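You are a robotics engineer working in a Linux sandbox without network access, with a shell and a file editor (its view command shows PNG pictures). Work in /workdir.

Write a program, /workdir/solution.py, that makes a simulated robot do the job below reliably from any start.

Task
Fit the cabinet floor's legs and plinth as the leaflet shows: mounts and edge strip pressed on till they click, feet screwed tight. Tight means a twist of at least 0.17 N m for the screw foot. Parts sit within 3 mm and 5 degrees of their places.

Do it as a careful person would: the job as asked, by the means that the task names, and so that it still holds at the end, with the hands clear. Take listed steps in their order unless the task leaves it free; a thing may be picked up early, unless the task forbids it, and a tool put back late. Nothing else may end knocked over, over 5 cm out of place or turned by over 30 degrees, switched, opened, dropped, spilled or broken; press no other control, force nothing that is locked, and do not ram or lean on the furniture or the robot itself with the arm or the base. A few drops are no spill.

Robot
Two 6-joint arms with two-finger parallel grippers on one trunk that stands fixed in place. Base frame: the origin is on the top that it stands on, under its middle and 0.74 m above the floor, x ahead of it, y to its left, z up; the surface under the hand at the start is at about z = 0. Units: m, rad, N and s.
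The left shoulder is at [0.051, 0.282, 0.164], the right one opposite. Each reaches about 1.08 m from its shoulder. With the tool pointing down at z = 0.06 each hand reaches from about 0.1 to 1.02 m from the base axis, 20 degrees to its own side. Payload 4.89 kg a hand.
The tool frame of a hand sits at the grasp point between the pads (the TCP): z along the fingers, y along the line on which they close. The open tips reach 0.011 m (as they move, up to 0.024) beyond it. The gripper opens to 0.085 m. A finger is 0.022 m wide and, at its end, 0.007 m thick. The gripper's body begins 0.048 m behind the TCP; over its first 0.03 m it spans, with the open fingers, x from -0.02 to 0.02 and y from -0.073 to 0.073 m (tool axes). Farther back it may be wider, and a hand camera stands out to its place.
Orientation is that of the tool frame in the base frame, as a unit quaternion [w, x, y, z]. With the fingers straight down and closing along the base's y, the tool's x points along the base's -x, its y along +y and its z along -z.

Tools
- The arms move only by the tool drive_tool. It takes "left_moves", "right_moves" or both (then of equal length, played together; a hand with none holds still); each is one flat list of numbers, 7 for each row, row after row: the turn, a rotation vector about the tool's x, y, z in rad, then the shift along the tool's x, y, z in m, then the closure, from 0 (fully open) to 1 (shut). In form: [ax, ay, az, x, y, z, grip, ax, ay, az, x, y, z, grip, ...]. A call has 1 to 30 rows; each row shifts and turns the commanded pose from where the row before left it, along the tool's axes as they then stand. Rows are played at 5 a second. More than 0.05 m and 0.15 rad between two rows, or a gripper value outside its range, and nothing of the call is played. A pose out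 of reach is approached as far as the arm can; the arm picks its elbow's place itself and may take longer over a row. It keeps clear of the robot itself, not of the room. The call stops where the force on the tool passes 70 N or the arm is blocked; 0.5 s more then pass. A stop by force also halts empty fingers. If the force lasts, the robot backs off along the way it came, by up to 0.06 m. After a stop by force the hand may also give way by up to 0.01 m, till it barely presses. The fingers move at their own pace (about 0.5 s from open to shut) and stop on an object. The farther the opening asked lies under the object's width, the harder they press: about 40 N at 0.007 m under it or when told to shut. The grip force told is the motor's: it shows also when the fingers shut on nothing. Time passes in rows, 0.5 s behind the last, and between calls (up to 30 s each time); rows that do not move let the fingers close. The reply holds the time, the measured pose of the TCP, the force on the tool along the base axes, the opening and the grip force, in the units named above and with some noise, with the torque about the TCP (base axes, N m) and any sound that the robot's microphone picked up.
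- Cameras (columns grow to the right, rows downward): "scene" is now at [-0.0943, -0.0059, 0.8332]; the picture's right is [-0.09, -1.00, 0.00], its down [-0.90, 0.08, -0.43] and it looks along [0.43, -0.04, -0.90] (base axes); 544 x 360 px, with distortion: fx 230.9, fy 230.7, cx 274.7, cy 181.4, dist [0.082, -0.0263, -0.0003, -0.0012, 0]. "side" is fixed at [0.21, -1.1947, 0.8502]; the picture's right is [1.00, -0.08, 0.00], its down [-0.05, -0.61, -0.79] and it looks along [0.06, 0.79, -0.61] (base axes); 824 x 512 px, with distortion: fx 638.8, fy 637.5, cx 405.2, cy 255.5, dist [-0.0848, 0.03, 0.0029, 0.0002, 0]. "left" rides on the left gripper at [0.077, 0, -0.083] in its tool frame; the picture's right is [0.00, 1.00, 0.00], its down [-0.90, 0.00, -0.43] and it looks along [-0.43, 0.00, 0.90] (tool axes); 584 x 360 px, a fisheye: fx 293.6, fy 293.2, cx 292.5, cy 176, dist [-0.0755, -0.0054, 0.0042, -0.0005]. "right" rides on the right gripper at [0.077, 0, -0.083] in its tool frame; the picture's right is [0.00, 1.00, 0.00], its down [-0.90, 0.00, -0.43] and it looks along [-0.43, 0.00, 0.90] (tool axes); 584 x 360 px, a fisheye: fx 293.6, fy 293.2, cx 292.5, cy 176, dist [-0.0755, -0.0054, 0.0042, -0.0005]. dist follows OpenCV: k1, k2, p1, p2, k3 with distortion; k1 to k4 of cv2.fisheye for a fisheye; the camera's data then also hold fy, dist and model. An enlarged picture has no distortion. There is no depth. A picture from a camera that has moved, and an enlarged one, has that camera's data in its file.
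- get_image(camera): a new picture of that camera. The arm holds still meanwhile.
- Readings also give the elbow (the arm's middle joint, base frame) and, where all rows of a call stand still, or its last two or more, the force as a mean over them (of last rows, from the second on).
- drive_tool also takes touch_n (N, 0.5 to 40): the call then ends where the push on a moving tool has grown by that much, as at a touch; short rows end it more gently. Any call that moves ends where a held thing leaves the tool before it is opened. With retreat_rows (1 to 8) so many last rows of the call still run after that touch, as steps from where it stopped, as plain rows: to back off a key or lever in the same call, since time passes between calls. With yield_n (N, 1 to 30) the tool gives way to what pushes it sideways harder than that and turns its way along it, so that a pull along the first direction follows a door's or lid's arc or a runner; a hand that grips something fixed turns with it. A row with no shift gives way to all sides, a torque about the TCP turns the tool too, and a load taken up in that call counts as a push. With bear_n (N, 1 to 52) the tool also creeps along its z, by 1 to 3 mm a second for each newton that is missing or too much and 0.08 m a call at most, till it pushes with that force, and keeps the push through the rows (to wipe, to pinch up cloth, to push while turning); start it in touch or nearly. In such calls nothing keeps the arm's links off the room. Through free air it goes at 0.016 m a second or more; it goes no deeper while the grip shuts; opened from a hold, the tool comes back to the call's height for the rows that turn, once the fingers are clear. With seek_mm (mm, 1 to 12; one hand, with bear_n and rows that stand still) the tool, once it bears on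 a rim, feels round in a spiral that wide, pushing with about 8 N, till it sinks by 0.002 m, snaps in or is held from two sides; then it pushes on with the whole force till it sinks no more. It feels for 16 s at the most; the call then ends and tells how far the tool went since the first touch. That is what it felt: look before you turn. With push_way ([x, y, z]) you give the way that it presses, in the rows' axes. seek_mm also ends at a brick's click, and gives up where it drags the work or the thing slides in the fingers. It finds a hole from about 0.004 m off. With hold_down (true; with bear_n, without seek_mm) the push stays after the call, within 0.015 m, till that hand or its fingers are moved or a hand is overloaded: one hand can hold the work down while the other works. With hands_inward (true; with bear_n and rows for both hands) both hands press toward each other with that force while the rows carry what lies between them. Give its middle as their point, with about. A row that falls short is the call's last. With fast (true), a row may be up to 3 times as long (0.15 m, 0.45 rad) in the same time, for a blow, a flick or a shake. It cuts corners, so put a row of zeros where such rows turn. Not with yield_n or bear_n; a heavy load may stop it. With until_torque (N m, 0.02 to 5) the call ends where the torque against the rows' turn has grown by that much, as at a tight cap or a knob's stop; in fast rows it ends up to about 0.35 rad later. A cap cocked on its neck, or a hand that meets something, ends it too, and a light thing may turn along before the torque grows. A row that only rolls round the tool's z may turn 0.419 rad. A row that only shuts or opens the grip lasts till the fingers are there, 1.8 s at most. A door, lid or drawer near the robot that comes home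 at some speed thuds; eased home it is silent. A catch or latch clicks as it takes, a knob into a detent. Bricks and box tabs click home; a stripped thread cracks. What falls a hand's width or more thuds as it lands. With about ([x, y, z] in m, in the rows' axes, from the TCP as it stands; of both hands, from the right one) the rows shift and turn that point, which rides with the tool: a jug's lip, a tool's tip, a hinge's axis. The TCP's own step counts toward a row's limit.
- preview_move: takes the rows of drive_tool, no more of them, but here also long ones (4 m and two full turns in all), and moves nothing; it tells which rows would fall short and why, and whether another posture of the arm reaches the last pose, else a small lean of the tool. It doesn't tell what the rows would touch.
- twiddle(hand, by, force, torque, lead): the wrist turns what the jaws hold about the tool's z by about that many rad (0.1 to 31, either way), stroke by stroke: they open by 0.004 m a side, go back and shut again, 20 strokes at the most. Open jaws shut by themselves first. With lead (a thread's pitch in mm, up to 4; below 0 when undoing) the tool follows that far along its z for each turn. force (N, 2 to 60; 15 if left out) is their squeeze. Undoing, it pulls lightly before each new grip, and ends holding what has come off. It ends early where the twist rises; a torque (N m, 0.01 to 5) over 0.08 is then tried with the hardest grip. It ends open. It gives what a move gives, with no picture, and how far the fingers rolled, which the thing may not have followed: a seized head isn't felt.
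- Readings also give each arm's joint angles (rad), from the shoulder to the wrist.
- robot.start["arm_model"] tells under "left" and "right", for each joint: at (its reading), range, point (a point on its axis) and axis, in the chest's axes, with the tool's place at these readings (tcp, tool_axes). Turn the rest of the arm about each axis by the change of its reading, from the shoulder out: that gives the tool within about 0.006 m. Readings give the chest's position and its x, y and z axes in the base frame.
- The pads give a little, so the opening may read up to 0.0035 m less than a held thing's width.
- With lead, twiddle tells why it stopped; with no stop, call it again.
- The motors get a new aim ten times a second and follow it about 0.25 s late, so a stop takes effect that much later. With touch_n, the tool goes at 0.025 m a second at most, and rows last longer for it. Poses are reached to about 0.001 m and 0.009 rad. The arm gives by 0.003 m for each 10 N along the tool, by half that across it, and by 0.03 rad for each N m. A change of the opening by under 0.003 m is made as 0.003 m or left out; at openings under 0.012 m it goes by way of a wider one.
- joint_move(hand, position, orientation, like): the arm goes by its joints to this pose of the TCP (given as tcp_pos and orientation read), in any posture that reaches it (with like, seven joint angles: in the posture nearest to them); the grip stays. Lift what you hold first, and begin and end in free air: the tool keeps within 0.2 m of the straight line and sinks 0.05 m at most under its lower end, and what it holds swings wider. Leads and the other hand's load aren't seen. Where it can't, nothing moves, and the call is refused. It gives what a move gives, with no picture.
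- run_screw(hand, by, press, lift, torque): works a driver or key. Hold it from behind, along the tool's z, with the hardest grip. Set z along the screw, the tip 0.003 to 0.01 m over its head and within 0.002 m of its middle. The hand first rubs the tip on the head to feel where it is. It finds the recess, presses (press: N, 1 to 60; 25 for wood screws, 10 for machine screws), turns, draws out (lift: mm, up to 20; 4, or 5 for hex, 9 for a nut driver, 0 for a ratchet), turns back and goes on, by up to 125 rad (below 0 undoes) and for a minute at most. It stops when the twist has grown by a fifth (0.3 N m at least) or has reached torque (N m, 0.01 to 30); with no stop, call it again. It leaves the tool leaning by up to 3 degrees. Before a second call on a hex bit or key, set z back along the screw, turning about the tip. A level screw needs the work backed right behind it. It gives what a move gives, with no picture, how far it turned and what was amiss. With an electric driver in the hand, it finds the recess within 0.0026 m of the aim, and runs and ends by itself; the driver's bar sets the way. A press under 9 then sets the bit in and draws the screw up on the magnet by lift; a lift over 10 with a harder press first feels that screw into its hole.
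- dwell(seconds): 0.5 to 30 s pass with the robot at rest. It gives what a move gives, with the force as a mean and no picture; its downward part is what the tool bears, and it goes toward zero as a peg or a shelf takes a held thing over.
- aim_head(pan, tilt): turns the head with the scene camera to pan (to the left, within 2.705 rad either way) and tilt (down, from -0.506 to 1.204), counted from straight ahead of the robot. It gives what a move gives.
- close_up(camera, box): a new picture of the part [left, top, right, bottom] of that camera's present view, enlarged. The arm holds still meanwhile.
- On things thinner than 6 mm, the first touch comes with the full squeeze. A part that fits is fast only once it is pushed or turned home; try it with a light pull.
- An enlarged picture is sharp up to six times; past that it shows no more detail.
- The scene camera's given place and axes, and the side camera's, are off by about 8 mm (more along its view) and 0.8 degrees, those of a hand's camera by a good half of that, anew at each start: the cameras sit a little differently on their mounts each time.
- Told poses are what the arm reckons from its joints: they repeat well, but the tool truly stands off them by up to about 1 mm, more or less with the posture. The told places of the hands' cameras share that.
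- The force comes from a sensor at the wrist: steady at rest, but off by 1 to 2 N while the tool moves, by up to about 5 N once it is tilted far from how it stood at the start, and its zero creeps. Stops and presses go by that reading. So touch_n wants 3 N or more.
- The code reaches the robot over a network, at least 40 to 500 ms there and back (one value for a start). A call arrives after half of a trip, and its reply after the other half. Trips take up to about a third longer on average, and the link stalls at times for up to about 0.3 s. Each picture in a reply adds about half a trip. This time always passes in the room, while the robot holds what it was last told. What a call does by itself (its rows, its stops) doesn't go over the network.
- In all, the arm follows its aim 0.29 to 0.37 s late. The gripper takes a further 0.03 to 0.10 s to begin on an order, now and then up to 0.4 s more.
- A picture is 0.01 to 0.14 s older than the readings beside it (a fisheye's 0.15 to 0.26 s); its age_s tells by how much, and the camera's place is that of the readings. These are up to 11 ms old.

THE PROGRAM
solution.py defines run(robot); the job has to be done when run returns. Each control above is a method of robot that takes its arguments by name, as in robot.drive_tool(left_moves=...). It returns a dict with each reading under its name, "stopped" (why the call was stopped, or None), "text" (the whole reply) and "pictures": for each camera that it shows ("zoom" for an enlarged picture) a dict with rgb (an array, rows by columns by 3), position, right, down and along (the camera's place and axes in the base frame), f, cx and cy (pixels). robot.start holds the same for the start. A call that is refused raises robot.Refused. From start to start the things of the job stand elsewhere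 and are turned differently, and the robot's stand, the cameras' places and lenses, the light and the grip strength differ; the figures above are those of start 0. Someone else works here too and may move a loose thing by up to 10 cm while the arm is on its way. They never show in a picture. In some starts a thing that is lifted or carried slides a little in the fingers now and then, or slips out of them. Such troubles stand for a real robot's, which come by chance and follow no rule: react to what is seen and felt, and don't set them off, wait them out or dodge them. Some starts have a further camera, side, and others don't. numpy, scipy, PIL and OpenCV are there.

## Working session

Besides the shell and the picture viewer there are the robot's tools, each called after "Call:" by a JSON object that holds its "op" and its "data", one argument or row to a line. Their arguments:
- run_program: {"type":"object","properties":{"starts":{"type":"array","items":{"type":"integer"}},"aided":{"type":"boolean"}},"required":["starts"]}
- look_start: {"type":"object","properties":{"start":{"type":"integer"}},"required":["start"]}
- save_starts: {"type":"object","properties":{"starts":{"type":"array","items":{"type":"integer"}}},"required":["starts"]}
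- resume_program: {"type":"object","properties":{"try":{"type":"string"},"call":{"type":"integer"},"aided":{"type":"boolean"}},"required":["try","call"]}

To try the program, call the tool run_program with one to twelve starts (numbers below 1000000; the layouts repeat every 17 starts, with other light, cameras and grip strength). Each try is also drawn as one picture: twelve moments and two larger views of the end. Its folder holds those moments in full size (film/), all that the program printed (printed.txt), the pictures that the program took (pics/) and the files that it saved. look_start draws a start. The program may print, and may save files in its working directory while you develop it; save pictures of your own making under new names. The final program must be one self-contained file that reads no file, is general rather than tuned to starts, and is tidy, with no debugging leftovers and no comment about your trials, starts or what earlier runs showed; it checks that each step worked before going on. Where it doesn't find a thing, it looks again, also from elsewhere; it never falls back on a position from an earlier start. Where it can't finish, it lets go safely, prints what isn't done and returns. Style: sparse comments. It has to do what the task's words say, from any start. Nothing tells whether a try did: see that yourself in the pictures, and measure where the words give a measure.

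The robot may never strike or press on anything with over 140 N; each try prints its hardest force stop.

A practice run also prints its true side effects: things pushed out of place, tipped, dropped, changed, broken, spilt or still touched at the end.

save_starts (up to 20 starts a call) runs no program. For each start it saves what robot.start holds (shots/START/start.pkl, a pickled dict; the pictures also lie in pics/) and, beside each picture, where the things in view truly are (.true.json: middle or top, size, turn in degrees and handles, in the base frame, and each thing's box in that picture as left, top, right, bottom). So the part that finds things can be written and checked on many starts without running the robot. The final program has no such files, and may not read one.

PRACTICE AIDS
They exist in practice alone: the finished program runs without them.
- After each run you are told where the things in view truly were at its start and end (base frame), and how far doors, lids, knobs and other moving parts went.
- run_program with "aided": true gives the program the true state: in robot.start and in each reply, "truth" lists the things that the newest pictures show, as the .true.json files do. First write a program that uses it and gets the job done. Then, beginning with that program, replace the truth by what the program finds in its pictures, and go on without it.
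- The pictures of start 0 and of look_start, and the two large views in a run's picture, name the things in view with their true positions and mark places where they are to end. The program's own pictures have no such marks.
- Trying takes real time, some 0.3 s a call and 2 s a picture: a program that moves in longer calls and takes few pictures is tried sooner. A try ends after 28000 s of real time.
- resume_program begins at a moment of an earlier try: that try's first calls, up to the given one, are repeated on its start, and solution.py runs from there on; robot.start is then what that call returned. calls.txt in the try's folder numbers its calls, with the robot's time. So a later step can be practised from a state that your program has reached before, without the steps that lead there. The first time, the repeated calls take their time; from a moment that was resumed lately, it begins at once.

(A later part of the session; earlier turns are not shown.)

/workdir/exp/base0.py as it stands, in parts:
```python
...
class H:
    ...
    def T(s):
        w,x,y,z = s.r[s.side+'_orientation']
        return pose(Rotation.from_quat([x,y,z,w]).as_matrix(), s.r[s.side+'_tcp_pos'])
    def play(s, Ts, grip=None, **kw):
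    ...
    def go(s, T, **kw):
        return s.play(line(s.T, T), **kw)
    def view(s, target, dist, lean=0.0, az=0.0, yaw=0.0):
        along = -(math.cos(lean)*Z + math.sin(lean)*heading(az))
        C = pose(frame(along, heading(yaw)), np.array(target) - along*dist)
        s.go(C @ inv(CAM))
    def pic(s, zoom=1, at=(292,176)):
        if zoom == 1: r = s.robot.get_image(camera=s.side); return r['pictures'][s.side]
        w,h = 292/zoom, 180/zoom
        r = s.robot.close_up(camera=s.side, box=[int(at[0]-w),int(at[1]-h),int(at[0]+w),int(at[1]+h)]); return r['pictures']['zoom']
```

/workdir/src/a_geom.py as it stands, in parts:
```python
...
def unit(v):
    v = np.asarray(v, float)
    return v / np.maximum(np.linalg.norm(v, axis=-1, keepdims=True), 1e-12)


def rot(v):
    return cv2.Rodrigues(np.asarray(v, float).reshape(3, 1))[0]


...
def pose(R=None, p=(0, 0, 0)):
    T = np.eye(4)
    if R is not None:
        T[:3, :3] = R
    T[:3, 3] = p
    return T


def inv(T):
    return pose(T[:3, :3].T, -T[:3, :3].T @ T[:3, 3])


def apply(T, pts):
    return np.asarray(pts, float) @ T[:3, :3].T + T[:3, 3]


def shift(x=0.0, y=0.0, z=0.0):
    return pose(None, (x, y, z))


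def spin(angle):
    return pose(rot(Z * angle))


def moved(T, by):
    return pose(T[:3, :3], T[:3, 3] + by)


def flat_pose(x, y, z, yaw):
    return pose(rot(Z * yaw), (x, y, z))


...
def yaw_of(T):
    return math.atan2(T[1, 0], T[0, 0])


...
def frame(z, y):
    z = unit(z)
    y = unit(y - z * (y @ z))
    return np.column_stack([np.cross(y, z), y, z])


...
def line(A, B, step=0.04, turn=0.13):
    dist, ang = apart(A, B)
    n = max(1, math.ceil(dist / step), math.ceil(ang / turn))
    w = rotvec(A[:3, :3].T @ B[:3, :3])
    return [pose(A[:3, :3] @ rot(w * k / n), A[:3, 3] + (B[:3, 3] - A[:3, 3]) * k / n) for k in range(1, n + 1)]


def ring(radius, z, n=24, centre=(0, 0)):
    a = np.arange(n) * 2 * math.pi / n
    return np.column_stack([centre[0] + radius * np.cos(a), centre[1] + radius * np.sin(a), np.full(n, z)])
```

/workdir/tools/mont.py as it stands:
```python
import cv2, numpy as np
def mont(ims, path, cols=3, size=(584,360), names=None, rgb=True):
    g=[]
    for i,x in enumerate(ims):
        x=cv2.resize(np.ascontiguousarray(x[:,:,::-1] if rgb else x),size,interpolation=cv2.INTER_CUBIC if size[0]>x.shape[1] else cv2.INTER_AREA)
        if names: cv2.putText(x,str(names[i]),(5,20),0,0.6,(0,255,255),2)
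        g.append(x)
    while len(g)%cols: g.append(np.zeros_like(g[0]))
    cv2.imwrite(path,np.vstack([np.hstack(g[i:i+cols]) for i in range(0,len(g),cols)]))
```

View /workdir/v/a.png

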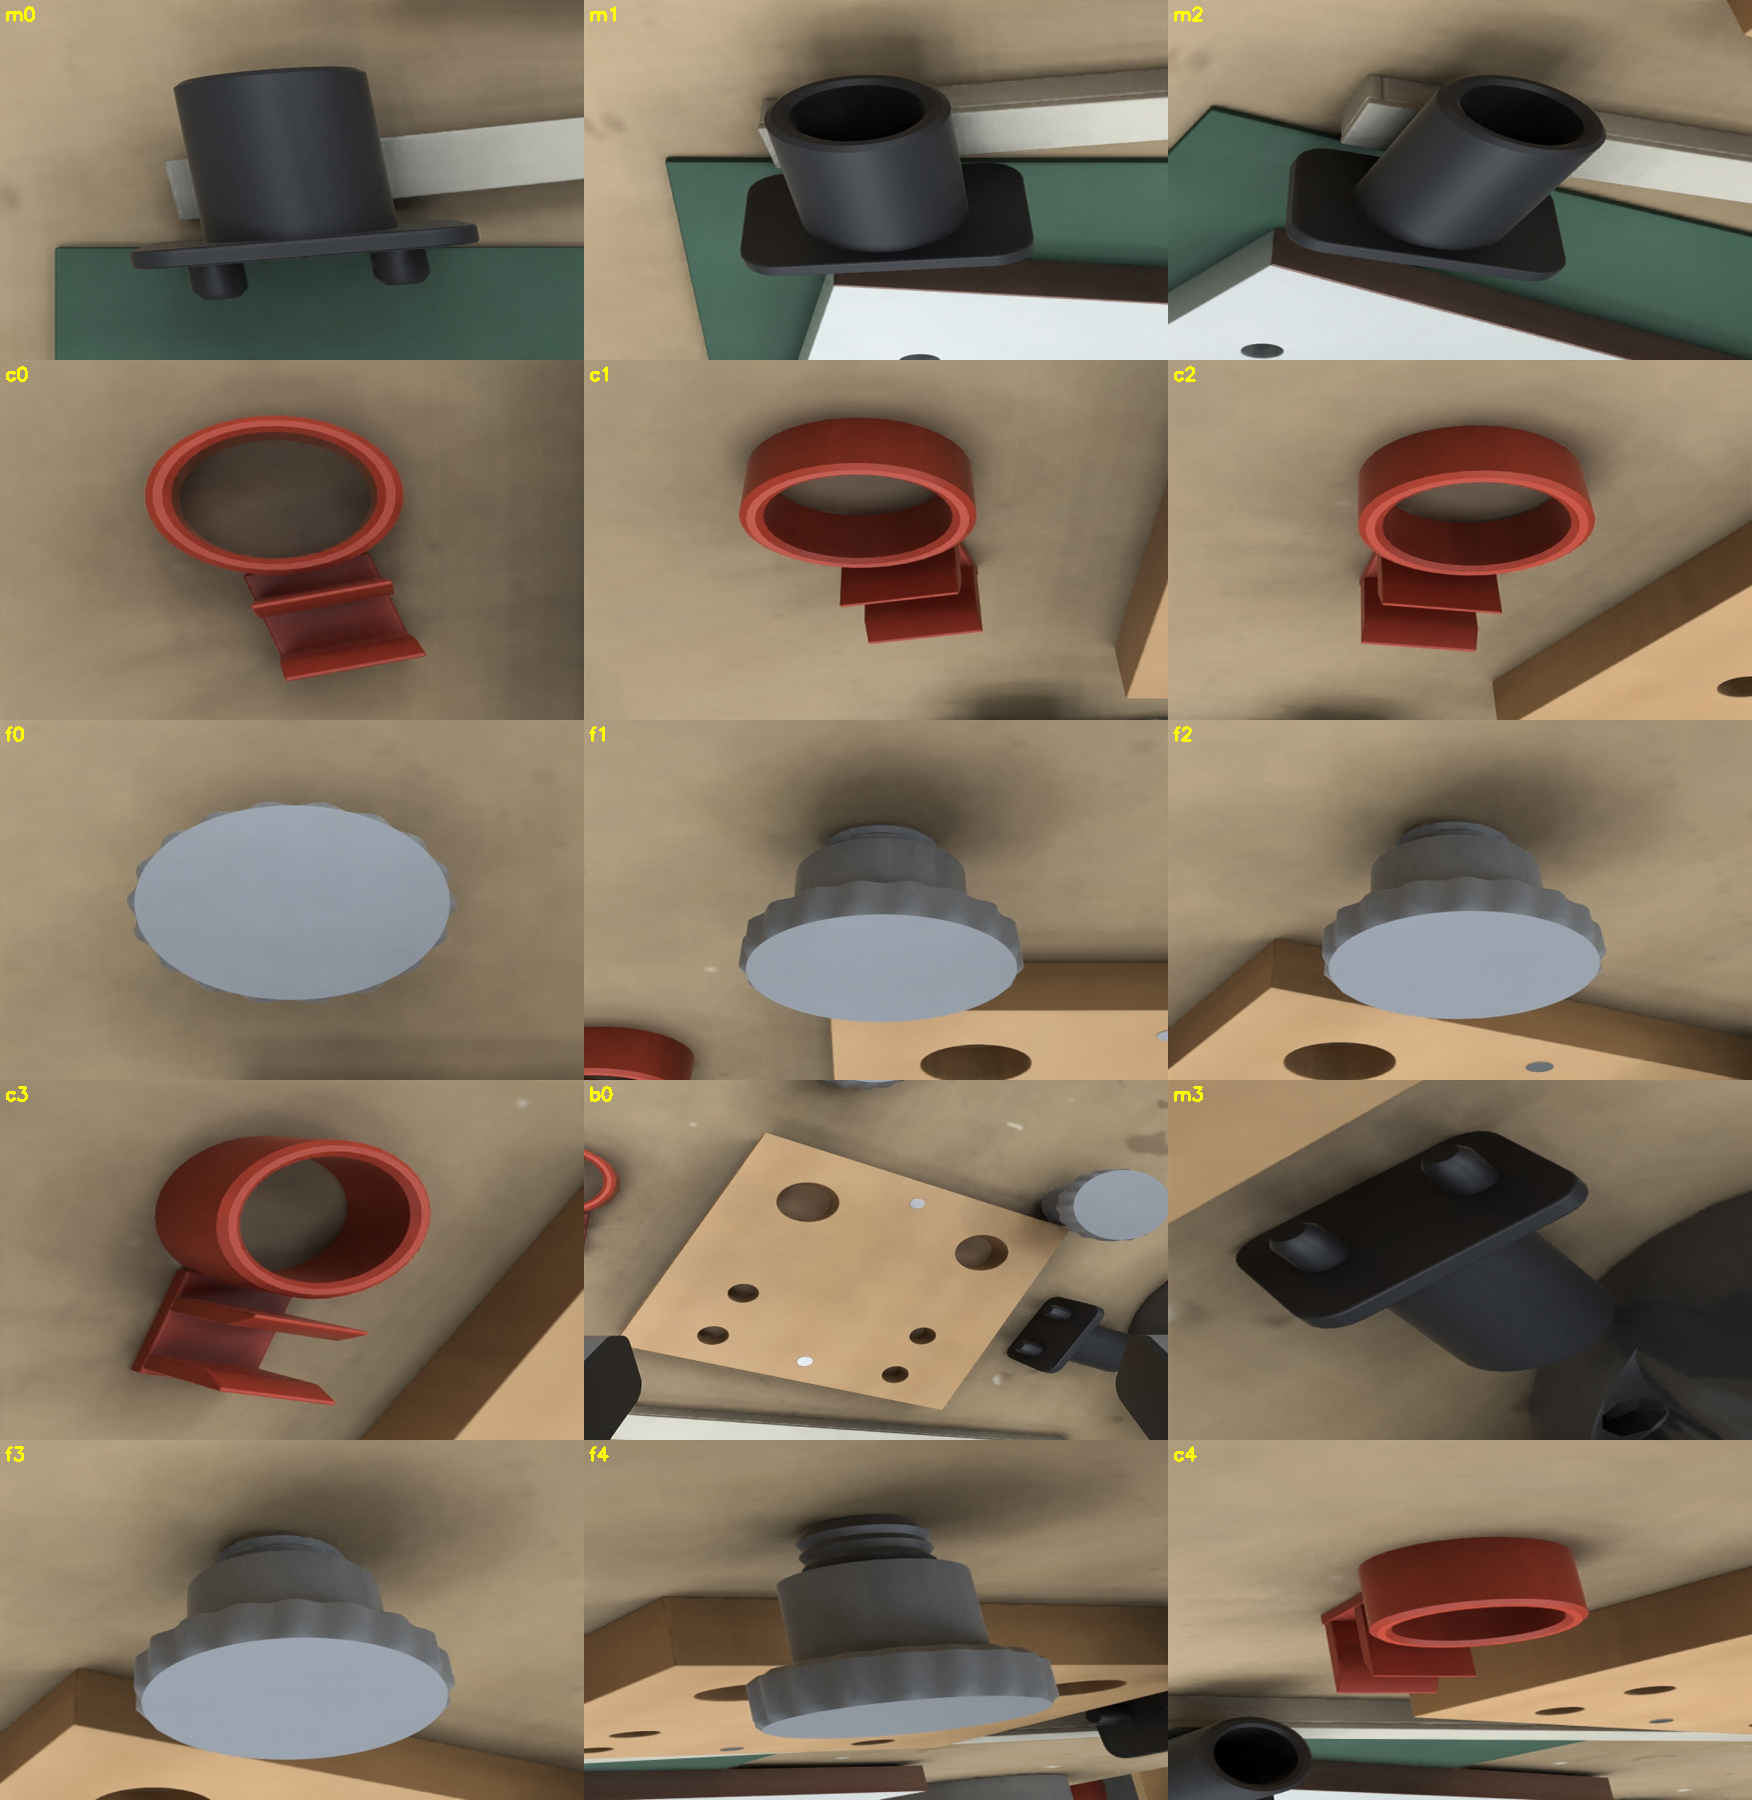

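View /workdir/v/b.png

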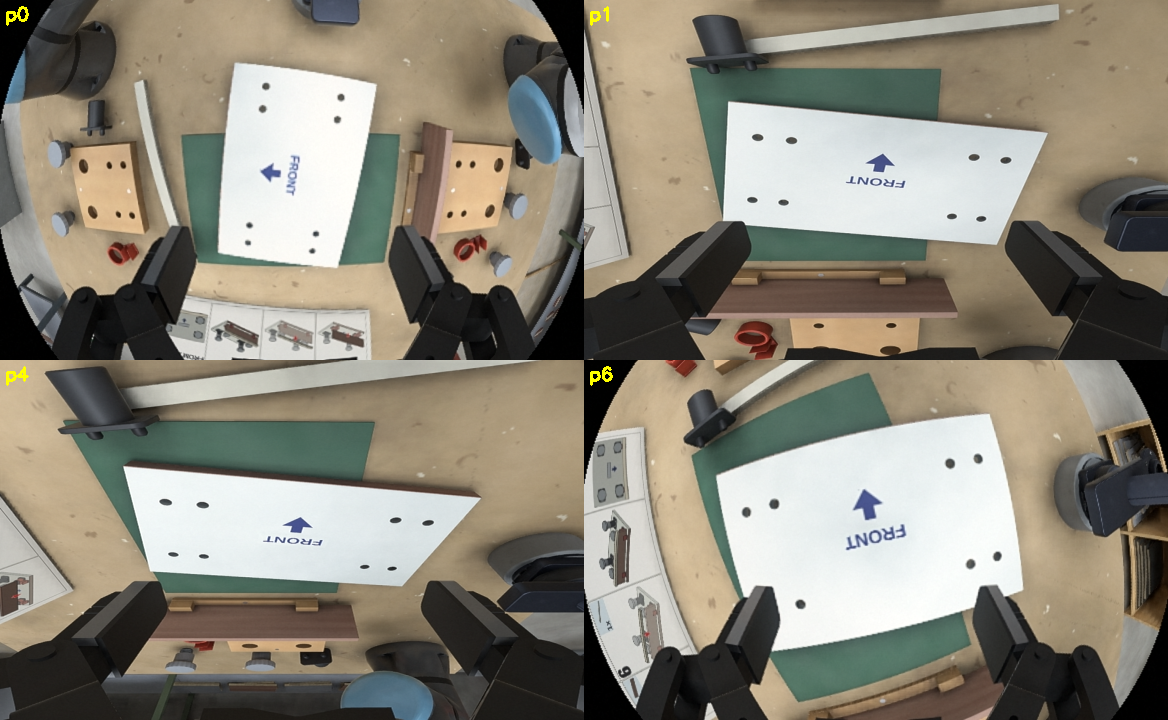

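```bash
cd /workdir; cat > exp/cal1.py <<'E'
import sys,pickle; sys.path[:0]=['tools','src']
from a_geom import *
np.set_printoptions(precision=4,suppress=True,linewidth=150)
class View:
    def __init__(s,p):
        s.rgb=p['rgb']; R=np.column_stack([p['right'],p['down'],p['along']]); u,_,vt=np.linalg.svd(R)
        s.told=pose(u@vt,p['position']); s.T=s.told; s.f=np.array([p['f'],p.get('fy',p['f'])]); s.c=np.array([p['cx'],p['cy']]); s.model=p.get('model'); s.dist=p.get('dist')
    def project(s,P,fs=1):
        c=(P-s.T[:3,3])@s.T[:3,:3]; r=np.hypot(c[:,0],c[:,1])+1e-12
        if s.model=='fisheye':
            t=np.arctan2(r,c[:,2]); k=s.dist; t2=t*t
            xy=c[:,:2]*(t*(1+t2*(k[0]+t2*(k[1]+t2*(k[2]+t2*k[3]))))/r)[:,None]
        else: xy=c[:,:2]/c[:,2:]
        return xy*s.f*fs+s.c
d=pickle.load(open('runs/004_start0/e1.pkl','rb'))
if __name__=='__main__':
    V=[View(d[k]) for k in d if k[0]=='p']
    H0=np.array([[sx*x,y,0] for sx in(-1,1) for x in(0.091,0.123) for y in(-0.055,0.06)])
    P0=flat_pose(0.275,-0.049,0.021,math.radians(-8))
    obs=[]
    for vi,v in enumerate(V):
        g=v.rgb.mean(2); n,lab,st,ce=cv2.connectedComponentsWithStats((g<150).astype(np.uint8))
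        uv=v.project(apply(P0,H0))
        for hi,u in enumerate(uv):
            ok=[i for i in range(1,n) if 15<st[i,4]<400 and np.linalg.norm(ce[i]-u)<16]
            if not ok: continue
            i=min(ok,key=lambda i:np.linalg.norm(ce[i]-u))
            m=cv2.dilate((lab==i).astype(np.uint8),np.ones((5,5)))>0
            w=np.clip((np.percentile(g[m],90)-g)/(np.percentile(g[m],90)-120),0,1)*m; yy,xx=np.nonzero(m)
            obs.append((vi,hi,(w[m]@xx)/w.sum(),(w[m]@yy)/w.sum(),math.sqrt(w.sum()/math.pi)))
    obs=np.array(obs); print(len(obs))
    def res(x):
        E=pose(rot(x[:3]),x[3:6]); H=np.column_stack([x[6:22].reshape(8,2),np.full(8,x[22])]); out=[]
        for vi,v in enumerate(V):
            v.T=v.told@E; o=obs[obs[:,0]==vi]; out.append((v.project(H[o[:,1].astype(int)])-o[:,2:4]).ravel())
        return np.concatenate(out)
    x=np.r_[np.zeros(6),apply(P0,H0)[:,:2].ravel(),0.021]
    r=least_squares(res,x,x_scale=0.001); x=r.x
    print('E',x[:6],'z',x[22],'rms',r.fun.std()); print(r.fun.reshape(-1,2).round(1).T)
    print(apply(inv(P0),np.column_stack([x[6:22].reshape(8,2),np.full(8,x[22])])))
    print('sd',np.sqrt(np.diag(np.linalg.inv(r.jac.T@r.jac)))[:6]*r.fun.std())
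    print(obs[obs[:,0]==3][:,4]*0.36/357)
    np.save('exp/E.npy',pose(rot(x[:3]),x[3:6]))
E
python3 exp/cal1.py
```

```text
55
E [ 0.0013  0.007  -0.0038  0.0001  0.0004 -0.0005] z 0.020924856942738313 rms 0.15984457691178347
[[-0.1 -0.1 -0.3 -0.1  0.   0.  -0.   0.1 -0.1 -0.  -0.1  0.1 -0.1  0.  -0.1  0.2  0.  -0.2  0.  -0.   0.  -0.1  0.1 -0.  -0.1 -0.3 -0.2 -0.2 -0.1
  -0.2 -0.1 -0.1  0.1  0.1  0.1  0.2  0.1  0.2  0.2  0.3  0.1 -0.  -0.  -0.1  0.1 -0.   0.  -0.1  0.2  0.1  0.2  0.1 -0.   0.1 -0. ]
 [ 0.3  0.4  0.2  0.3  0.4  0.4  0.3  0.4 -0.1 -0.3 -0.2 -0.3  0.  -0.2  0.  -0.2 -0.   0.1 -0.1 -0.   0.1  0.   0.1 -0.1 -0.1 -0.  -0.2 -0.1  0.1
   0.   0.2 -0.1  0.1 -0.1  0.1 -0.1  0.1 -0.3  0.1 -0.3  0.  -0.1  0.  -0.1 -0.2 -0.3 -0.1 -0.2 -0.   0.1 -0.   0.2  0.1  0.2  0.1]]
[[-0.0898 -0.0523 -0.0001]
 [-0.0896  0.052  -0.0001]
 [-0.1218 -0.0522 -0.0001]
 [-0.1217  0.0521 -0.0001]
 [ 0.0885 -0.0525 -0.0001]
 [ 0.0888  0.0516 -0.0001]
 [ 0.1205 -0.0526 -0.0001]
 [ 0.1208  0.0515 -0.0001]]
sd [0.0006 0.0008 0.0017 0.0003 0.0002 0.0006]
[0.0051 0.0056 0.005  0.0055 0.0058 0.0064 0.0059 0.0066]
```

```bash
cd /workdir; cat > exp/meas.py <<'E'
import sys,pickle; sys.path[:0]=['tools','src','exp']
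from cal1 import *
from mont import mont
E=np.load('exp/E.npy')
def outline(v,pieces,T,sp=5):
    hs=[]
    for P in pieces:
        uv=v.project(apply(T,P)); i=cv2.convexHull(uv.astype(np.float32),returnPoints=False)[:,0]; hs.append((uv[i],i))
    out=[]
    for k,(h,i) in enumerate(hs):
        e=np.roll(h,-1,0)-h; L=np.linalg.norm(e,axis=1); cs=np.r_[0,np.cumsum(L)]; s=np.arange(sp/2,cs[-1],sp); j=np.searchsorted(cs,s)-1; t=(s-cs[j])/L[j]
        p=h[j]+e[j]*t[:,None]; n=unit(np.column_stack([e[j,1],-e[j,0]])); keep=np.ones(len(p),bool)
        for m,(g,_) in enumerate(hs):
            if m!=k:
                f=np.roll(g,-1,0)-g; nn=unit(np.column_stack([f[:,1],-f[:,0]])); keep&=((p+2*n)@nn.T-(g*nn).sum(1)).max(1)>1.5
        for a,b,c,dd in zip(i[j][keep],np.roll(i,-1)[j][keep],t[keep],n[keep]): out.append((k,a,b,c,*dd))
    return np.array(out)
def pts(pieces,o):
    off=np.r_[0,np.cumsum([len(p) for p in pieces])]; A=np.vstack(pieces); k=off[o[:,0].astype(int)]
    return A[k+o[:,1].astype(int)]*(1-o[:,3:4])+A[k+o[:,2].astype(int)]*o[:,3:4]
def fit(V,model,x0,T0s,which,cls,name,Rs=(30,20,12,8,5,4,3)):
    n=len(x0); x=np.r_[x0,np.zeros(6*len(T0s)),np.zeros(2*len(V))]
    Tof=lambda x,w: T0s[w]@pose(rot(x[n+6*w:n+6*w+3]),x[n+6*w+3:n+6*w+6])
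    for R in Rs:
        data=[]
        for vi,v in enumerate(V):
            T=Tof(x,which[vi]); o=outline(v,model(x[:n]),T); uv=v.project(apply(T,pts(model(x[:n]),o)))+1000*x[n+6*len(T0s)+2*vi:][:2]; N=o[:,4:6]
            s=np.arange(-R-4,R+5); g=(uv[:,None]+N[:,None]*s[None,:,None]).astype(np.float32)
            im=cv2.GaussianBlur(v.rgb.astype(np.float32),(0,0),0.8); pr=cv2.remap(im,g[...,0],g[...,1],cv2.INTER_LINEAR); c=cls(pr).astype(float)
            gr=np.linalg.norm(np.gradient(pr,axis=1),axis=2); sc=gr*np.roll(c,3,1)*(1-np.roll(c,-3,1))*np.exp(-.5*(s/R)**2); sc[:,:4]=0; sc[:,-4:]=0
            j=sc.argmax(1); a=np.arange(len(j)); ok=sc[a,j]>3; j=np.clip(j,1,len(s)-2)
            dl=np.clip(.5*(gr[a,j-1]-gr[a,j+1])/(gr[a,j-1]-2*gr[a,j]+gr[a,j+1]-1e-9),-1,1)
            data.append((o[ok],(uv+N*(s[j]+dl)[:,None])[ok]))
        def res(y):
            M=model(y[:n]); return np.concatenate([((v.project(apply(Tof(y,which[vi]),pts(M,o)))+1000*y[n+6*len(T0s)+2*vi:][:2]-q)*o[:,4:6]).sum(1) for vi,(v,(o,q)) in enumerate(zip(V,data))]+[(y[:n]-x0)*300,y[n+6*len(T0s):]*2000,y[n:n+6*len(T0s)]*3])
        r=least_squares(res,x,x_scale=0.001,loss='soft_l1',f_scale=max(.5,R/6),max_nfev=15); x=r.x
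    print(name,'dims mm',(x[:n]*1000).round(2),'med',np.median(abs(r.fun)),'shift',x[n+6*len(T0s):]*1000)
    for w in range(len(T0s)): T=Tof(x,w); print(T[:3,3],'z',T[:3,2],'yaw',math.degrees(yaw_of(T)))
    ims=[]
    for vi,v in enumerate(V):
        im=v.rgb.copy(); T=Tof(x,which[vi]); o=outline(v,model(x[:n]),T,4)
        for u in v.project(apply(T,pts(model(x[:n]),o)))+1000*x[n+6*len(T0s)+2*vi:][:2]: cv2.circle(im,(int(u[0]*8),int(u[1]*8)),6,(0,255,0),-1,cv2.LINE_AA,3)
        ims.append(im)
    return ims
def views(ks):
    V=[View(d[k]) for k in ks]
    for v in V: v.T=v.told@E
    return V
def lathe(prof,c=(0,0),n=48): return np.vstack([ring(r,z,n,c) for r,z in prof])
def prism(pr,h): return np.array([[s*h,y,z] for s in(-1,1) for y,z in pr])
def mount(x):
    a,b,rc,t,R,H,rp,lp,rp2,ch=x
    k=ring(rc,0,24); fl=k+np.sign(k.round(9)+1e-12*np.roll(k,-6,0))*[a-rc,b-rc,0]
    return [np.vstack([fl,fl+[0,0,t]]),lathe([(R,t),(R,H-0.001),(R-0.001,H)])]+[lathe([(rp,0),(rp,-lp+ch),(rp2,-lp)],(s*0.016,0),24) for s in(-1,1)]
def foot(x):
    r1,z1,r2,z2,r3=x
    return [lathe([(r1-0.002,0),(r1,0.002),(r1,z1)]),lathe([(r2,z1),(r2,z2)]),lathe([(r3,z2),(r3,0.055),(r3-0.001,0.056)])]
def clip(x):
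    R,h,w,t,y1,y2,y3,y4,H,k=x
    return [lathe([(R,0),(R,h-.001),(R-.001,h)]),prism([(-.02,0),(-.02,t),(-y4,t),(-y4,0)],w),prism([(-y1,0),(-y1,H),(-y2,H-k),(-y2,0)],w),prism([(-y3,0),(-y3,H-k),(-y4,H),(-y4,0)],w)]
if __name__=='__main__':
    def mp(c,yaw,tilt): T=flat_pose(*c,math.radians(yaw))@pose(rot(X*math.radians(tilt))); return T@shift(z=-0.0195)
    a=fit(views(['m0','m1','m2','m3']),mount,np.array([29,21,8,4,16.5,50,5,11,3.5,2])/1000,[mp([0.399,-0.238,0.032],7,90),mp([0.172,-0.38,0.02],-93,95)],[0,0,0,1],lambda p:(p.max(-1)<85)&(p[...,1]-p[...,0]<12)&(p[...,0]-p[...,2]<16),'mount')
    b=fit(views(['f0','f1','f2','f3','f4']),foot,np.array([11,14,17,42,25.5])/1000,[shift(0.369,-0.521,0)],[0]*5,lambda p:(p[...,0]-p[...,2]<0.2*p[...,0]),'foot')
    c=fit(views(['c0','c1','c2','c3','c4']),clip,np.array([22,20,11,3,30,33,46.5,50,30,8])/1000,[flat_pose(0.437,-0.383,0,math.radians(-164))@shift(y=0.014)],[0]*5,lambda p:(p[...,0]>1.7*p[...,1]),'clip')
    mont([x[60:524,60:524] for x in a+b[1:]+c[:1]+c[2:]],'v/a.png',4,(400,400))
E
python3 exp/meas.py
```

```text
mount dims mm [29.12 20.87  8.42  4.56 16.98 49.98  4.91 11.32  3.28  2.56] med 0.1752879260782303 shift [ 1.845   0.0299 -1.0919 -0.3178 -0.2834  0.1942 -0.0094  0.0037]
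[ 0.3961 -0.2184  0.0316] z [ 0.1291 -0.9916  0.0051] yaw 7.423156411802417
[ 0.1909 -0.3808  0.0214] z [-0.9941  0.0563 -0.0924] yaw -93.23828673381753
foot dims mm [11.56 15.69 17.22 44.56 25.76] med 0.8395051794196493 shift [ 1.1993  0.004  -3.6695  1.6975  0.4043  0.5239  0.0061  0.0622 -0.1011  4.3422]
[ 0.3679 -0.519  -0.0011] z [ 0.0055 -0.0224  0.9997] yaw 3.0266798318763115
clip dims mm [22.06 21.8  12.01  3.55 27.72 31.85 44.59 48.64 29.84  6.69] med 0.23292565019863853 shift [ 2.5808  0.5457 -0.5551  0.5063 -1.2329 -1.201   1.0927  1.3549 -1.2206  1.4429]
[ 0.4402 -0.3956 -0.0002] z [ 0.0019 -0.0107  0.9999] yaw -163.6830111103154
```

View /workdir/v/a.png

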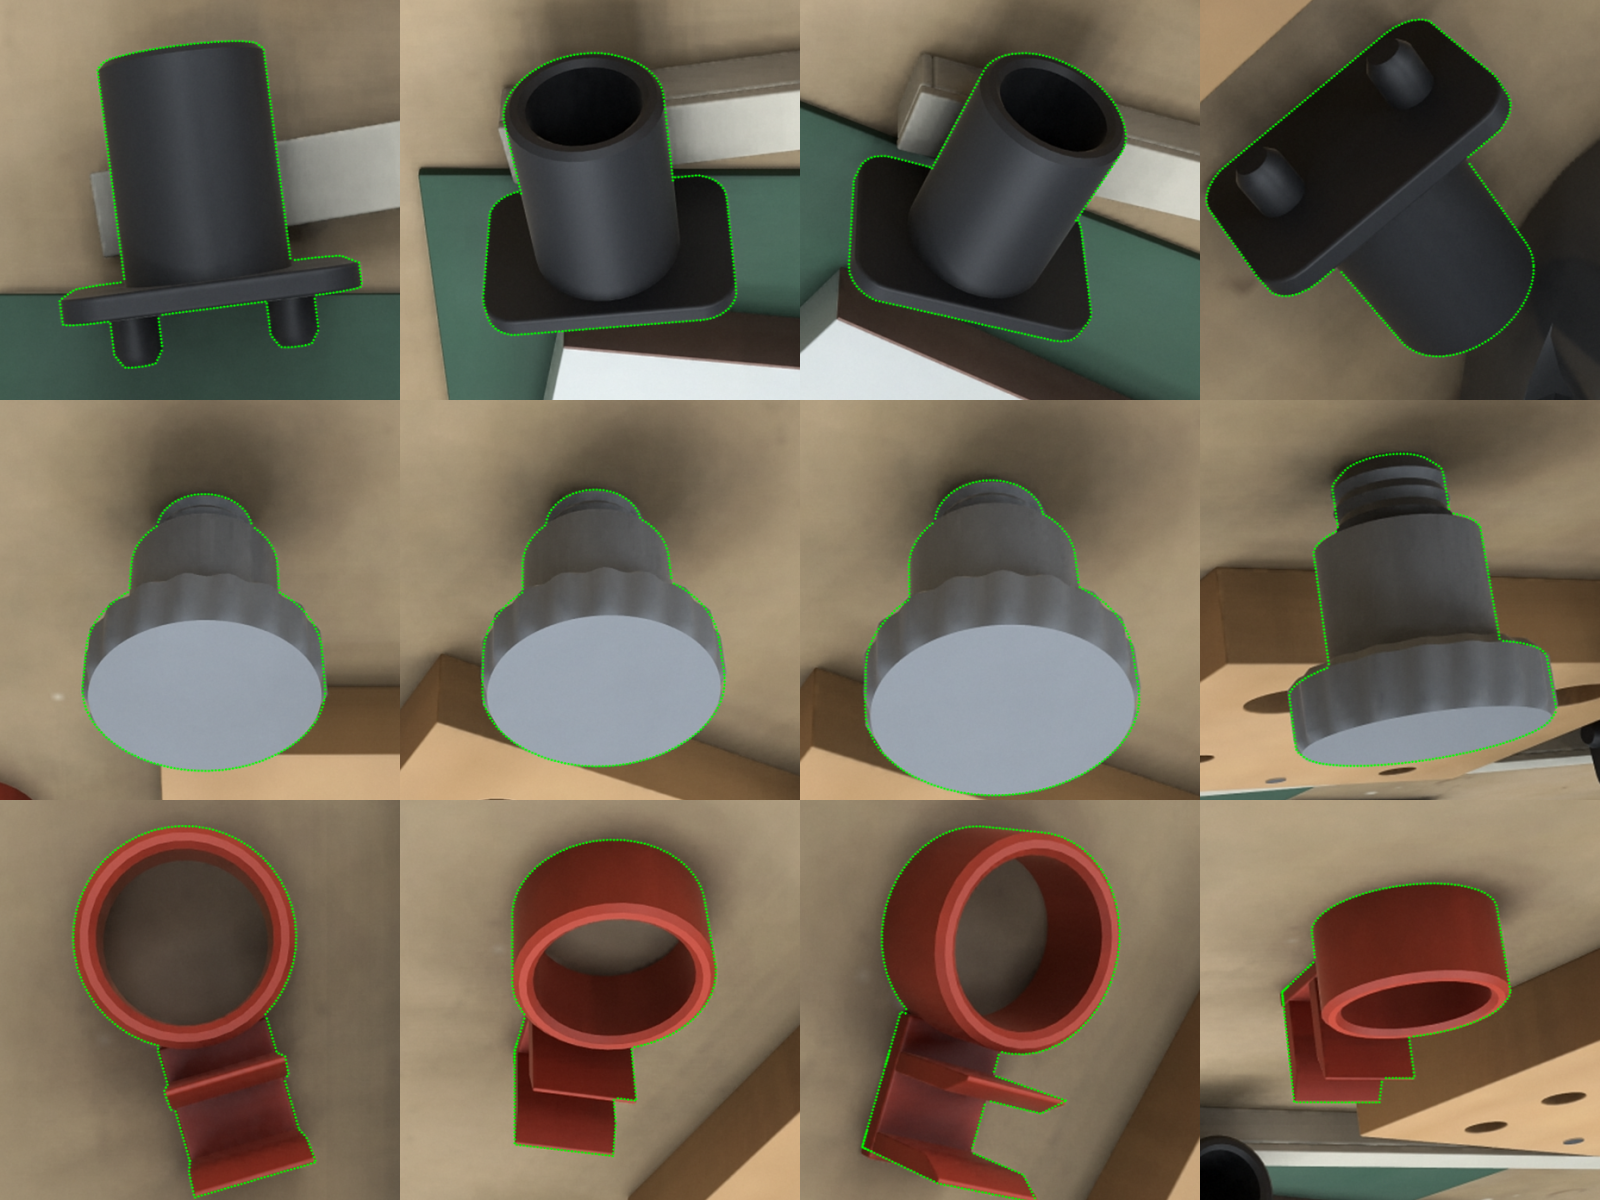

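```bash
cd /workdir
cat > exp/e2.py <<'E'
def brief(r, side='right'):
    t=[l for l in r['text'].split('\n') if not l.startswith(('left' if side=='right' else 'right','chest','head',side+'_elbow',side+'_joint',side+' joints'))]
    print(' | '.join(t).replace(side+'_',''))
def run(robot):
    R, L = H(robot,'right'), H(robot,'left')
    out={}
    for h in (R,L): h.go(moved(h.T, Z*0.15))
    L.go(moved(L.T, [-0.25,0.15,0]))
    D=frame(-Z,Y)
    R.go(pose(D,(0.4,-0.1,0.3)))
    def lshot(name):
        out[name]=dict(L.pic(1.7),T=R.T,q=R.r['right_joint angles'],gap=R.r['right_finger_gap'])
    L.view((0.4,-0.1,0.38),0.42,lean=1.2,az=1.57+0.1,yaw=-1.57+0.1+math.pi/2)
    lshot('g0')
    R.go(pose(frame(-Z,X),(0.4,-0.1,0.3))); lshot('g1')
    for g in (0.4,0.6,1.0):
        brief(R.play([R.T]*4,grip=g)); lshot('g%.1f'%g); out['own%.1f'%g]=dict(R.pic(1),gap=R.r['right_finger_gap'])
    L.go(pose(D,(0.4,0.45,0.4)))
    M=pose(frame([0.1291,-0.9916,0.0051],Z),(0.3961,-0.2184,0.0316))
    a=math.radians(50)
    zt=-(math.sin(a)*Z+math.cos(a)*Y)
    G=pose(frame(zt,X),(0,0,0.030))
    if (M@G)[2,0]<0: G=G@spin(math.pi)
    G=G@shift(z=-0.010)
    R.grip=0.35
    R.go(moved(M@G@shift(z=-0.06),Z*0.1)); R.go(M@G@shift(z=-0.06)); out['pre']=R.pic(1)
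    brief(R.go(M@G)); brief(R.play([R.T]*4,grip=1.0)); out['held0']=R.pic(1)
    brief(R.go(moved(R.T,Z*0.08))); out['held1']=R.pic(1)
    P=flat_pose(0.2745,-0.0492,0.021,math.radians(-8.1))
    S=P@shift(0.105,-0.052,0)@spin(math.pi)
    brief(R.go(moved(S@G,Z*0.08))); brief(R.go(moved(S@G,Z*0.016))); out['above']=R.pic(1); out['abovez']=R.pic(2.5,(292,270))
    print('aim',(S@G)[:3,3])
    brief(R.play(line(R.T,moved(S@G,-Z*0.001),0.002),touch_n=5)); out['touch']=R.pic(2.5,(292,270))
    brief(R.play([R.T]*3))
    way=[float(v) for v in R.T[:3,:3].T@-Z]
    for f in (8,15,25,35):
        try: brief(R.play([R.T]*8,bear_n=f,push_way=way))
        except robot.Refused as e: print('refused',e)
    out['pushed']=R.pic(2.5,(292,270))
    brief(R.play([R.T]*4,grip=0.35)); brief(R.go(R.T@shift(z=-0.06))); out['after']=R.pic(2,(292,200))
    R.go(moved(R.T,Z*0.05)); R.grip=1.0
    R.go(pose(frame(-Z,P[:3,1]),S[:3,3]+Z*0.12)); 
    brief(R.play(line(R.T,pose(frame(-Z,P[:3,1]),S[:3,3]+Z*0.07+P[:3,0]*0.008),0.004),touch_n=5))
    for f in (15,25,35,45):
        brief(R.play([R.T]*8,bear_n=f))
    R.go(moved(R.T,Z*0.1))
    pickle.dump(out, open('e2.pkl','wb'))
E
cat src/a_geom.py exp/base0.py exp/e2.py > solution.py
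```

```text
(no output)
```

Call:
{"op": "run_program", "data": {
  "starts": [0]
}}

```text
start 0: the program ran to its end; ended at 91 s after 49 calls; force stops 0; side effects: none; picture: runs/005_start0/film.png
truly, at the start (base frame, m): cabinet floor panel middle [0.275, -0.049, 0.012], turned -8.0 degrees; plinth clip middle [0.429, 0.306, 0.015], turned -164.0 degrees; plinth clip middle [0.437, -0.383, 0.015], turned -164.0 degrees; plinth board middle [0.34, 0.16, 0.047], turned 0.0 degrees; leg mount middle [0.503, 0.247, 0.02], turned -124.0 degrees; screw foot middle [0.469, 0.4, 0.028], turned 24.0 degrees; leg mount middle [0.172, -0.38, 0.02], turned -93.0 degrees; screw foot middle [0.369, -0.521, 0.028], turned 119.0 degrees; leg mount middle [0.226, 0.416, 0.02], turned -164.0 degrees; screw foot middle [0.329, 0.388, 0.028], turned 80.0 degrees; leg mount middle [0.399, -0.238, 0.032], turned 7.0 degrees; screw foot middle [0.223, -0.479, 0.028], turned 49.0 degrees; plinth edge strip middle [0.272, -0.261, 0.008], turned -170.0 degrees; leaflet middle [0.638, -0.111, 0.133], turned -95.0 degrees; taped screw carton middle [0.71, -0.6, 0.03], turned -98.0 degrees
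truly, at the end (base frame, m): cabinet floor panel middle [0.275, -0.05, 0.012], turned -9.0 degrees; plinth clip middle [0.429, 0.306, 0.015], turned -164.0 degrees; plinth clip middle [0.437, -0.383, 0.015], turned -164.0 degrees; plinth board middle [0.34, 0.16, 0.047], turned 0.0 degrees; leg mount middle [0.503, 0.247, 0.02], turned -124.0 degrees; screw foot middle [0.469, 0.4, 0.028], turned 24.0 degrees; leg mount middle [0.172, -0.38, 0.02], turned -93.0 degrees; screw foot middle [0.369, -0.521, 0.028], turned 119.0 degrees; leg mount middle [0.226, 0.416, 0.02], turned -164.0 degrees; screw foot middle [0.329, 0.388, 0.028], turned 80.0 degrees; leg mount middle [0.371, -0.117, 0.041], turned 170.0 degrees; screw foot middle [0.223, -0.479, 0.028], turned 49.0 degrees; plinth edge strip middle [0.269, -0.261, 0.008], turned -170.0 degrees; leaflet middle [0.638, -0.111, 0.133], turned -95.0 degrees
me: 58.5 | tcp_pos: [0.3704, -0.1219, 0.0684] | orientation: [0.26, -0.618, 0.707, 0.226] | force: [-1.0, 1.1, 13.0] | mean force: [-1.14, 0.9, 13.47] | torque: [-0.1, 0.34, 0.32] | finger_gap: 0.034 | grip_force: 39.8
time: 61.2 | tcp_pos: [0.3704, -0.1221, 0.0682] | orientation: [0.261, -0.619, 0.704, 0.229] | force: [-3.6, 0.5, 25.4] | mean force: [-3.28, 0.44, 23.73] | torque: [-0.03, 0.43, 0.46] | finger_gap: 0.034 | grip_force: 40.0
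time: 63.8 | tcp_pos: [0.3701, -0.1229, 0.0588] | orientation: [0.259, -0.618, 0.708, 0.225] | force: [-1.2, -1.1, 11.3] | mean force: [-3.66, -0.09, 24.33] | torque: [-0.19, 0.35, 0.27] | finger_gap: 0.034 | grip_force: 39.7 | heard: snap
time: 66.9 | tcp_pos: [0.3701, -0.1229, 0.0588] | orientation: [0.259, -0.618, 0.708, 0.225] | force: [1.4, 1.9, 0.1] | mean force: [1.63, 1.95, 0.34] | torque: [-0.16, 0.25, 0.11] | finger_gap: 0.0556 | grip_force: 0.0
time: 68.4 | tcp_pos: [0.365, -0.1598, 0.1018] | orientation: [0.259, -0.616, 0.709, 0.226] | force: [0.7, 1.9, -0.4] | torque: [-0.13, 0.17, 0.04] | finger_gap: 0.0556 | grip_force: 0.0
STOP stopped in row 13 (right hand): the force on the tool changed by as much as was asked; the commanded pose now lies on the row's line, as far along as the tool got
time: 78.0 | tcp_pos: [0.3786, -0.1165, 0.0947] | orientation: [-0.003, 0.072, 0.997, 0.001] | force: [0.1, 0.0, 1.7] | torque: [0.01, 0.03, 0.0] | finger_gap: 0.0 | grip_force: 30.4 | stopped in row 13 (right hand): the force on the tool changed by as much as was asked; the commanded pose now lies on the row's line, as far along as the tool got
time: 80.7 | tcp_pos: [0.3786, -0.1164, 0.0944] | orientation: [-0.001, 0.072, 0.997, 0.001] | force: [-3.8, -1.8, 14.6] | mean force: [-3.33, -1.8, 13.21] | torque: [-0.05, 0.02, -0.01] | finger_gap: 0.0 | grip_force: 29.8
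time: 83.3 | tcp_pos: [0.3787, -0.1163, 0.0942] | orientation: [0.0, 0.072, 0.997, 0.001] | force: [-6.5, -3.0, 24.6] | mean force: [-6.53, -2.8, 23.79] | torque: [-0.08, 0.09, -0.02] | finger_gap: 0.0 | grip_force: 29.7
time: 86.0 | tcp_pos: [0.3786, -0.1165, 0.0941] | orientation: [0.002, 0.072, 0.997, 0.003] | force: [-9.7, -1.9, 34.8] | mean force: [-9.48, -1.97, 33.93] | torque: [-0.06, 0.04, -0.03] | finger_gap: 0.0 | grip_force: 30.1
time: 88.7 | tcp_pos: [0.3786, -0.1164, 0.094] | orientation: [0.004, 0.072, 0.997, 0.002] | force: [-9.6, -3.2, 44.8] | mean force: [-10.05, -3.24, 43.74] | torque: [-0.08, -0.03, -0.03] | finger_gap: 0.0 | grip_force: 30.6
```

```bash
cd /workdir; cat runs/005_start0/printed.txt; python3 - <<'E'
import sys,pickle; sys.path.insert(0,'tools')
from mont import mont
d=pickle.load(open('runs/005_start0/e2.pkl','rb'))
k=[x for x in d if d[x]['rgb'].shape[0]==584]
mont([d[x]['rgb'] for x in k],'v/a.png',3,(500,500),names=k)
k=[x for x in d if d[x]['rgb'].shape[0]!=584]
mont([d[x]['rgb'] for x in k],'v/b.png',3,(500,308),names=k)
E
```

```text
time: 18.9 | tcp_pos: [0.4002, -0.0997, 0.2998] | orientation: [-0.001, 0.706, 0.708, -0.001] | force: [0.6, 0.1, -0.7] | mean force: [0.64, 0.02, -0.52] | torque: [-0.01, 0.12, -0.01] | finger_gap: 0.0512 | grip_force: 0.1
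time: 22.1 | tcp_pos: [0.4002, -0.0997, 0.2997] | orientation: [-0.001, 0.706, 0.708, -0.001] | force: [0.6, -0.1, -0.4] | mean force: [0.62, 0.01, -0.53] | torque: [0.01, 0.12, -0.01] | finger_gap: 0.034 | grip_force: 0.0
time: 25.3 | tcp_pos: [0.4002, -0.0997, 0.2997] | orientation: [-0.001, 0.706, 0.708, -0.001] | force: [0.6, 0.0, -0.6] | mean force: [0.62, 0.01, -0.53] | torque: [-0.01, 0.13, -0.01] | finger_gap: 0.0 | grip_force: 31.0
time: 35.7 | tcp_pos: [0.4003, -0.2564, 0.0378] | orientation: [-0.317, 0.599, 0.683, 0.273] | force: [1.7, 2.3, -0.4] | torque: [-0.11, 0.25, 0.24] | finger_gap: 0.0556 | grip_force: 0.1
time: 37.7 | tcp_pos: [0.4007, -0.2566, 0.0382] | orientation: [-0.316, 0.599, 0.682, 0.275] | force: [2.5, 2.2, 1.3] | mean force: [2.35, 2.23, 1.05] | torque: [-0.08, 0.22, 0.21] | finger_gap: 0.034 | grip_force: 40.0
time: 39.8 | tcp_pos: [0.4005, -0.2566, 0.1179] | orientation: [-0.315, 0.6, 0.682, 0.274] | force: [1.6, 2.8, -0.9] | torque: [-0.13, 0.28, 0.23] | finger_gap: 0.034 | grip_force: 39.6
time: 46.0 | tcp_pos: [0.3697, -0.1213, 0.1394] | orientation: [0.26, -0.616, 0.709, 0.224] | force: [1.5, 1.4, -0.7] | torque: [-0.07, 0.23, 0.12] | finger_gap: 0.034 | grip_force: 39.9
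time: 47.5 | tcp_pos: [0.3704, -0.1218, 0.075] | orientation: [0.259, -0.616, 0.709, 0.224] | force: [1.8, 1.4, 0.2] | torque: [-0.17, 0.27, 0.17] | finger_gap: 0.034 | grip_force: 39.7
aim [ 0.37021992 -0.12183961  0.05866044]
STOP stopped in row 6 (right hand): the force on the tool changed by as much as was asked; the commanded pose now lies on the row's line, as far along as the tool got
time: 50.9 | tcp_pos: [0.3705, -0.1217, 0.0685] | orientation: [0.258, -0.617, 0.709, 0.225] | force: [1.6, 1.4, 0.8] | torque: [-0.09, 0.29, 0.21] | finger_gap: 0.034 | grip_force: 40.0 | stopped in row 6 (right hand): the force on the tool changed by as much as was asked; the commanded pose now lies on the row's line, as far along as the tool got
time: 53.1 | tcp_pos: [0.3705, -0.1217, 0.0686] | orientation: [0.258, -0.617, 0.709, 0.225] | force: [1.6, 1.9, 0.4] | mean force: [1.68, 1.59, 0.45] | torque: [-0.15, 0.29, 0.19] | finger_gap: 0.034 | grip_force: 39.4
time: 55.8 | tcp_pos: [0.3705, -0.1218, 0.0685] | orientation: [0.259, -0.618, 0.707, 0.226] | force: [0.6, 1.2, 6.5] | mean force: [0.25, 1.2, 6.97] | torque: [-0.09, 0.32, 0.27] | finger_gap: 0.034 | grip_force: 39.5
time: 58.5 | tcp_pos: [0.3704, -0.1219, 0.0684] | orientation: [0.26, -0.618, 0.707, 0.226] | force: [-1.0, 1.1, 13.0] | mean force: [-1.14, 0.9, 13.47] | torque: [-0.1, 0.34, 0.32] | finger_gap: 0.034 | grip_force: 39.8
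time: 61.2 | tcp_pos: [0.3704, -0.1221, 0.0682] | orientation: [0.261, -0.619, 0.704, 0.229] | force: [-3.6, 0.5, 25.4] | mean force: [-3.28, 0.44, 23.73] | torque: [-0.03, 0.43, 0.46] | finger_gap: 0.034 | grip_force: 40.0
time: 63.8 | tcp_pos: [0.3701, -0.1229, 0.0588] | orientation: [0.259, -0.618, 0.708, 0.225] | force: [-1.2, -1.1, 11.3] | mean force: [-3.66, -0.09, 24.33] | torque: [-0.19, 0.35, 0.27] | finger_gap: 0.034 | grip_force: 39.7 | heard: snap
time: 66.9 | tcp_pos: [0.3701, -0.1229, 0.0588] | orientation: [0.259, -0.618, 0.708, 0.225] | force: [1.4, 1.9, 0.1] | mean force: [1.63, 1.95, 0.34] | torque: [-0.16, 0.25, 0.11] | finger_gap: 0.0556 | grip_force: 0.0
time: 68.4 | tcp_pos: [0.365, -0.1598, 0.1018] | orientation: [0.259, -0.616, 0.709, 0.226] | force: [0.7, 1.9, -0.4] | torque: [-0.13, 0.17, 0.04] | finger_gap: 0.0556 | grip_force: 0.0
STOP stopped in row 13 (right hand): the force on the tool changed by as much as was asked; the commanded pose now lies on the row's line, as far along as the tool got
time: 78.0 | tcp_pos: [0.3786, -0.1165, 0.0947] | orientation: [-0.003, 0.072, 0.997, 0.001] | force: [0.1, 0.0, 1.7] | torque: [0.01, 0.03, 0.0] | finger_gap: 0.0 | grip_force: 30.4 | stopped in row 13 (right hand): the force on the tool changed by as much as was asked; the commanded pose now lies on the row's line, as far along as the tool got
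time: 80.7 | tcp_pos: [0.3786, -0.1164, 0.0944] | orientation: [-0.001, 0.072, 0.997, 0.001] | force: [-3.8, -1.8, 14.6] | mean force: [-3.33, -1.8, 13.21] | torque: [-0.05, 0.02, -0.01] | finger_gap: 0.0 | grip_force: 29.8
time: 83.3 | tcp_pos: [0.3787, -0.1163, 0.0942] | orientation: [0.0, 0.072, 0.997, 0.001] | force: [-6.5, -3.0, 24.6] | mean force: [-6.53, -2.8, 23.79] | torque: [-0.08, 0.09, -0.02] | finger_gap: 0.0 | grip_force: 29.7
time: 86.0 | tcp_pos: [0.3786, -0.1165, 0.0941] | orientation: [0.002, 0.072, 0.997, 0.003] | force: [-9.7, -1.9, 34.8] | mean force: [-9.48, -1.97, 33.93] | torque: [-0.06, 0.04, -0.03] | finger_gap: 0.0 | grip_force: 30.1
time: 88.7 | tcp_pos: [0.3786, -0.1164, 0.094] | orientation: [0.004, 0.072, 0.997, 0.002] | force: [-9.6, -3.2, 44.8] | mean force: [-10.05, -3.24, 43.74] | torque: [-0.08, -0.03, -0.03] | finger_gap: 0.0 | grip_force: 30.6
```

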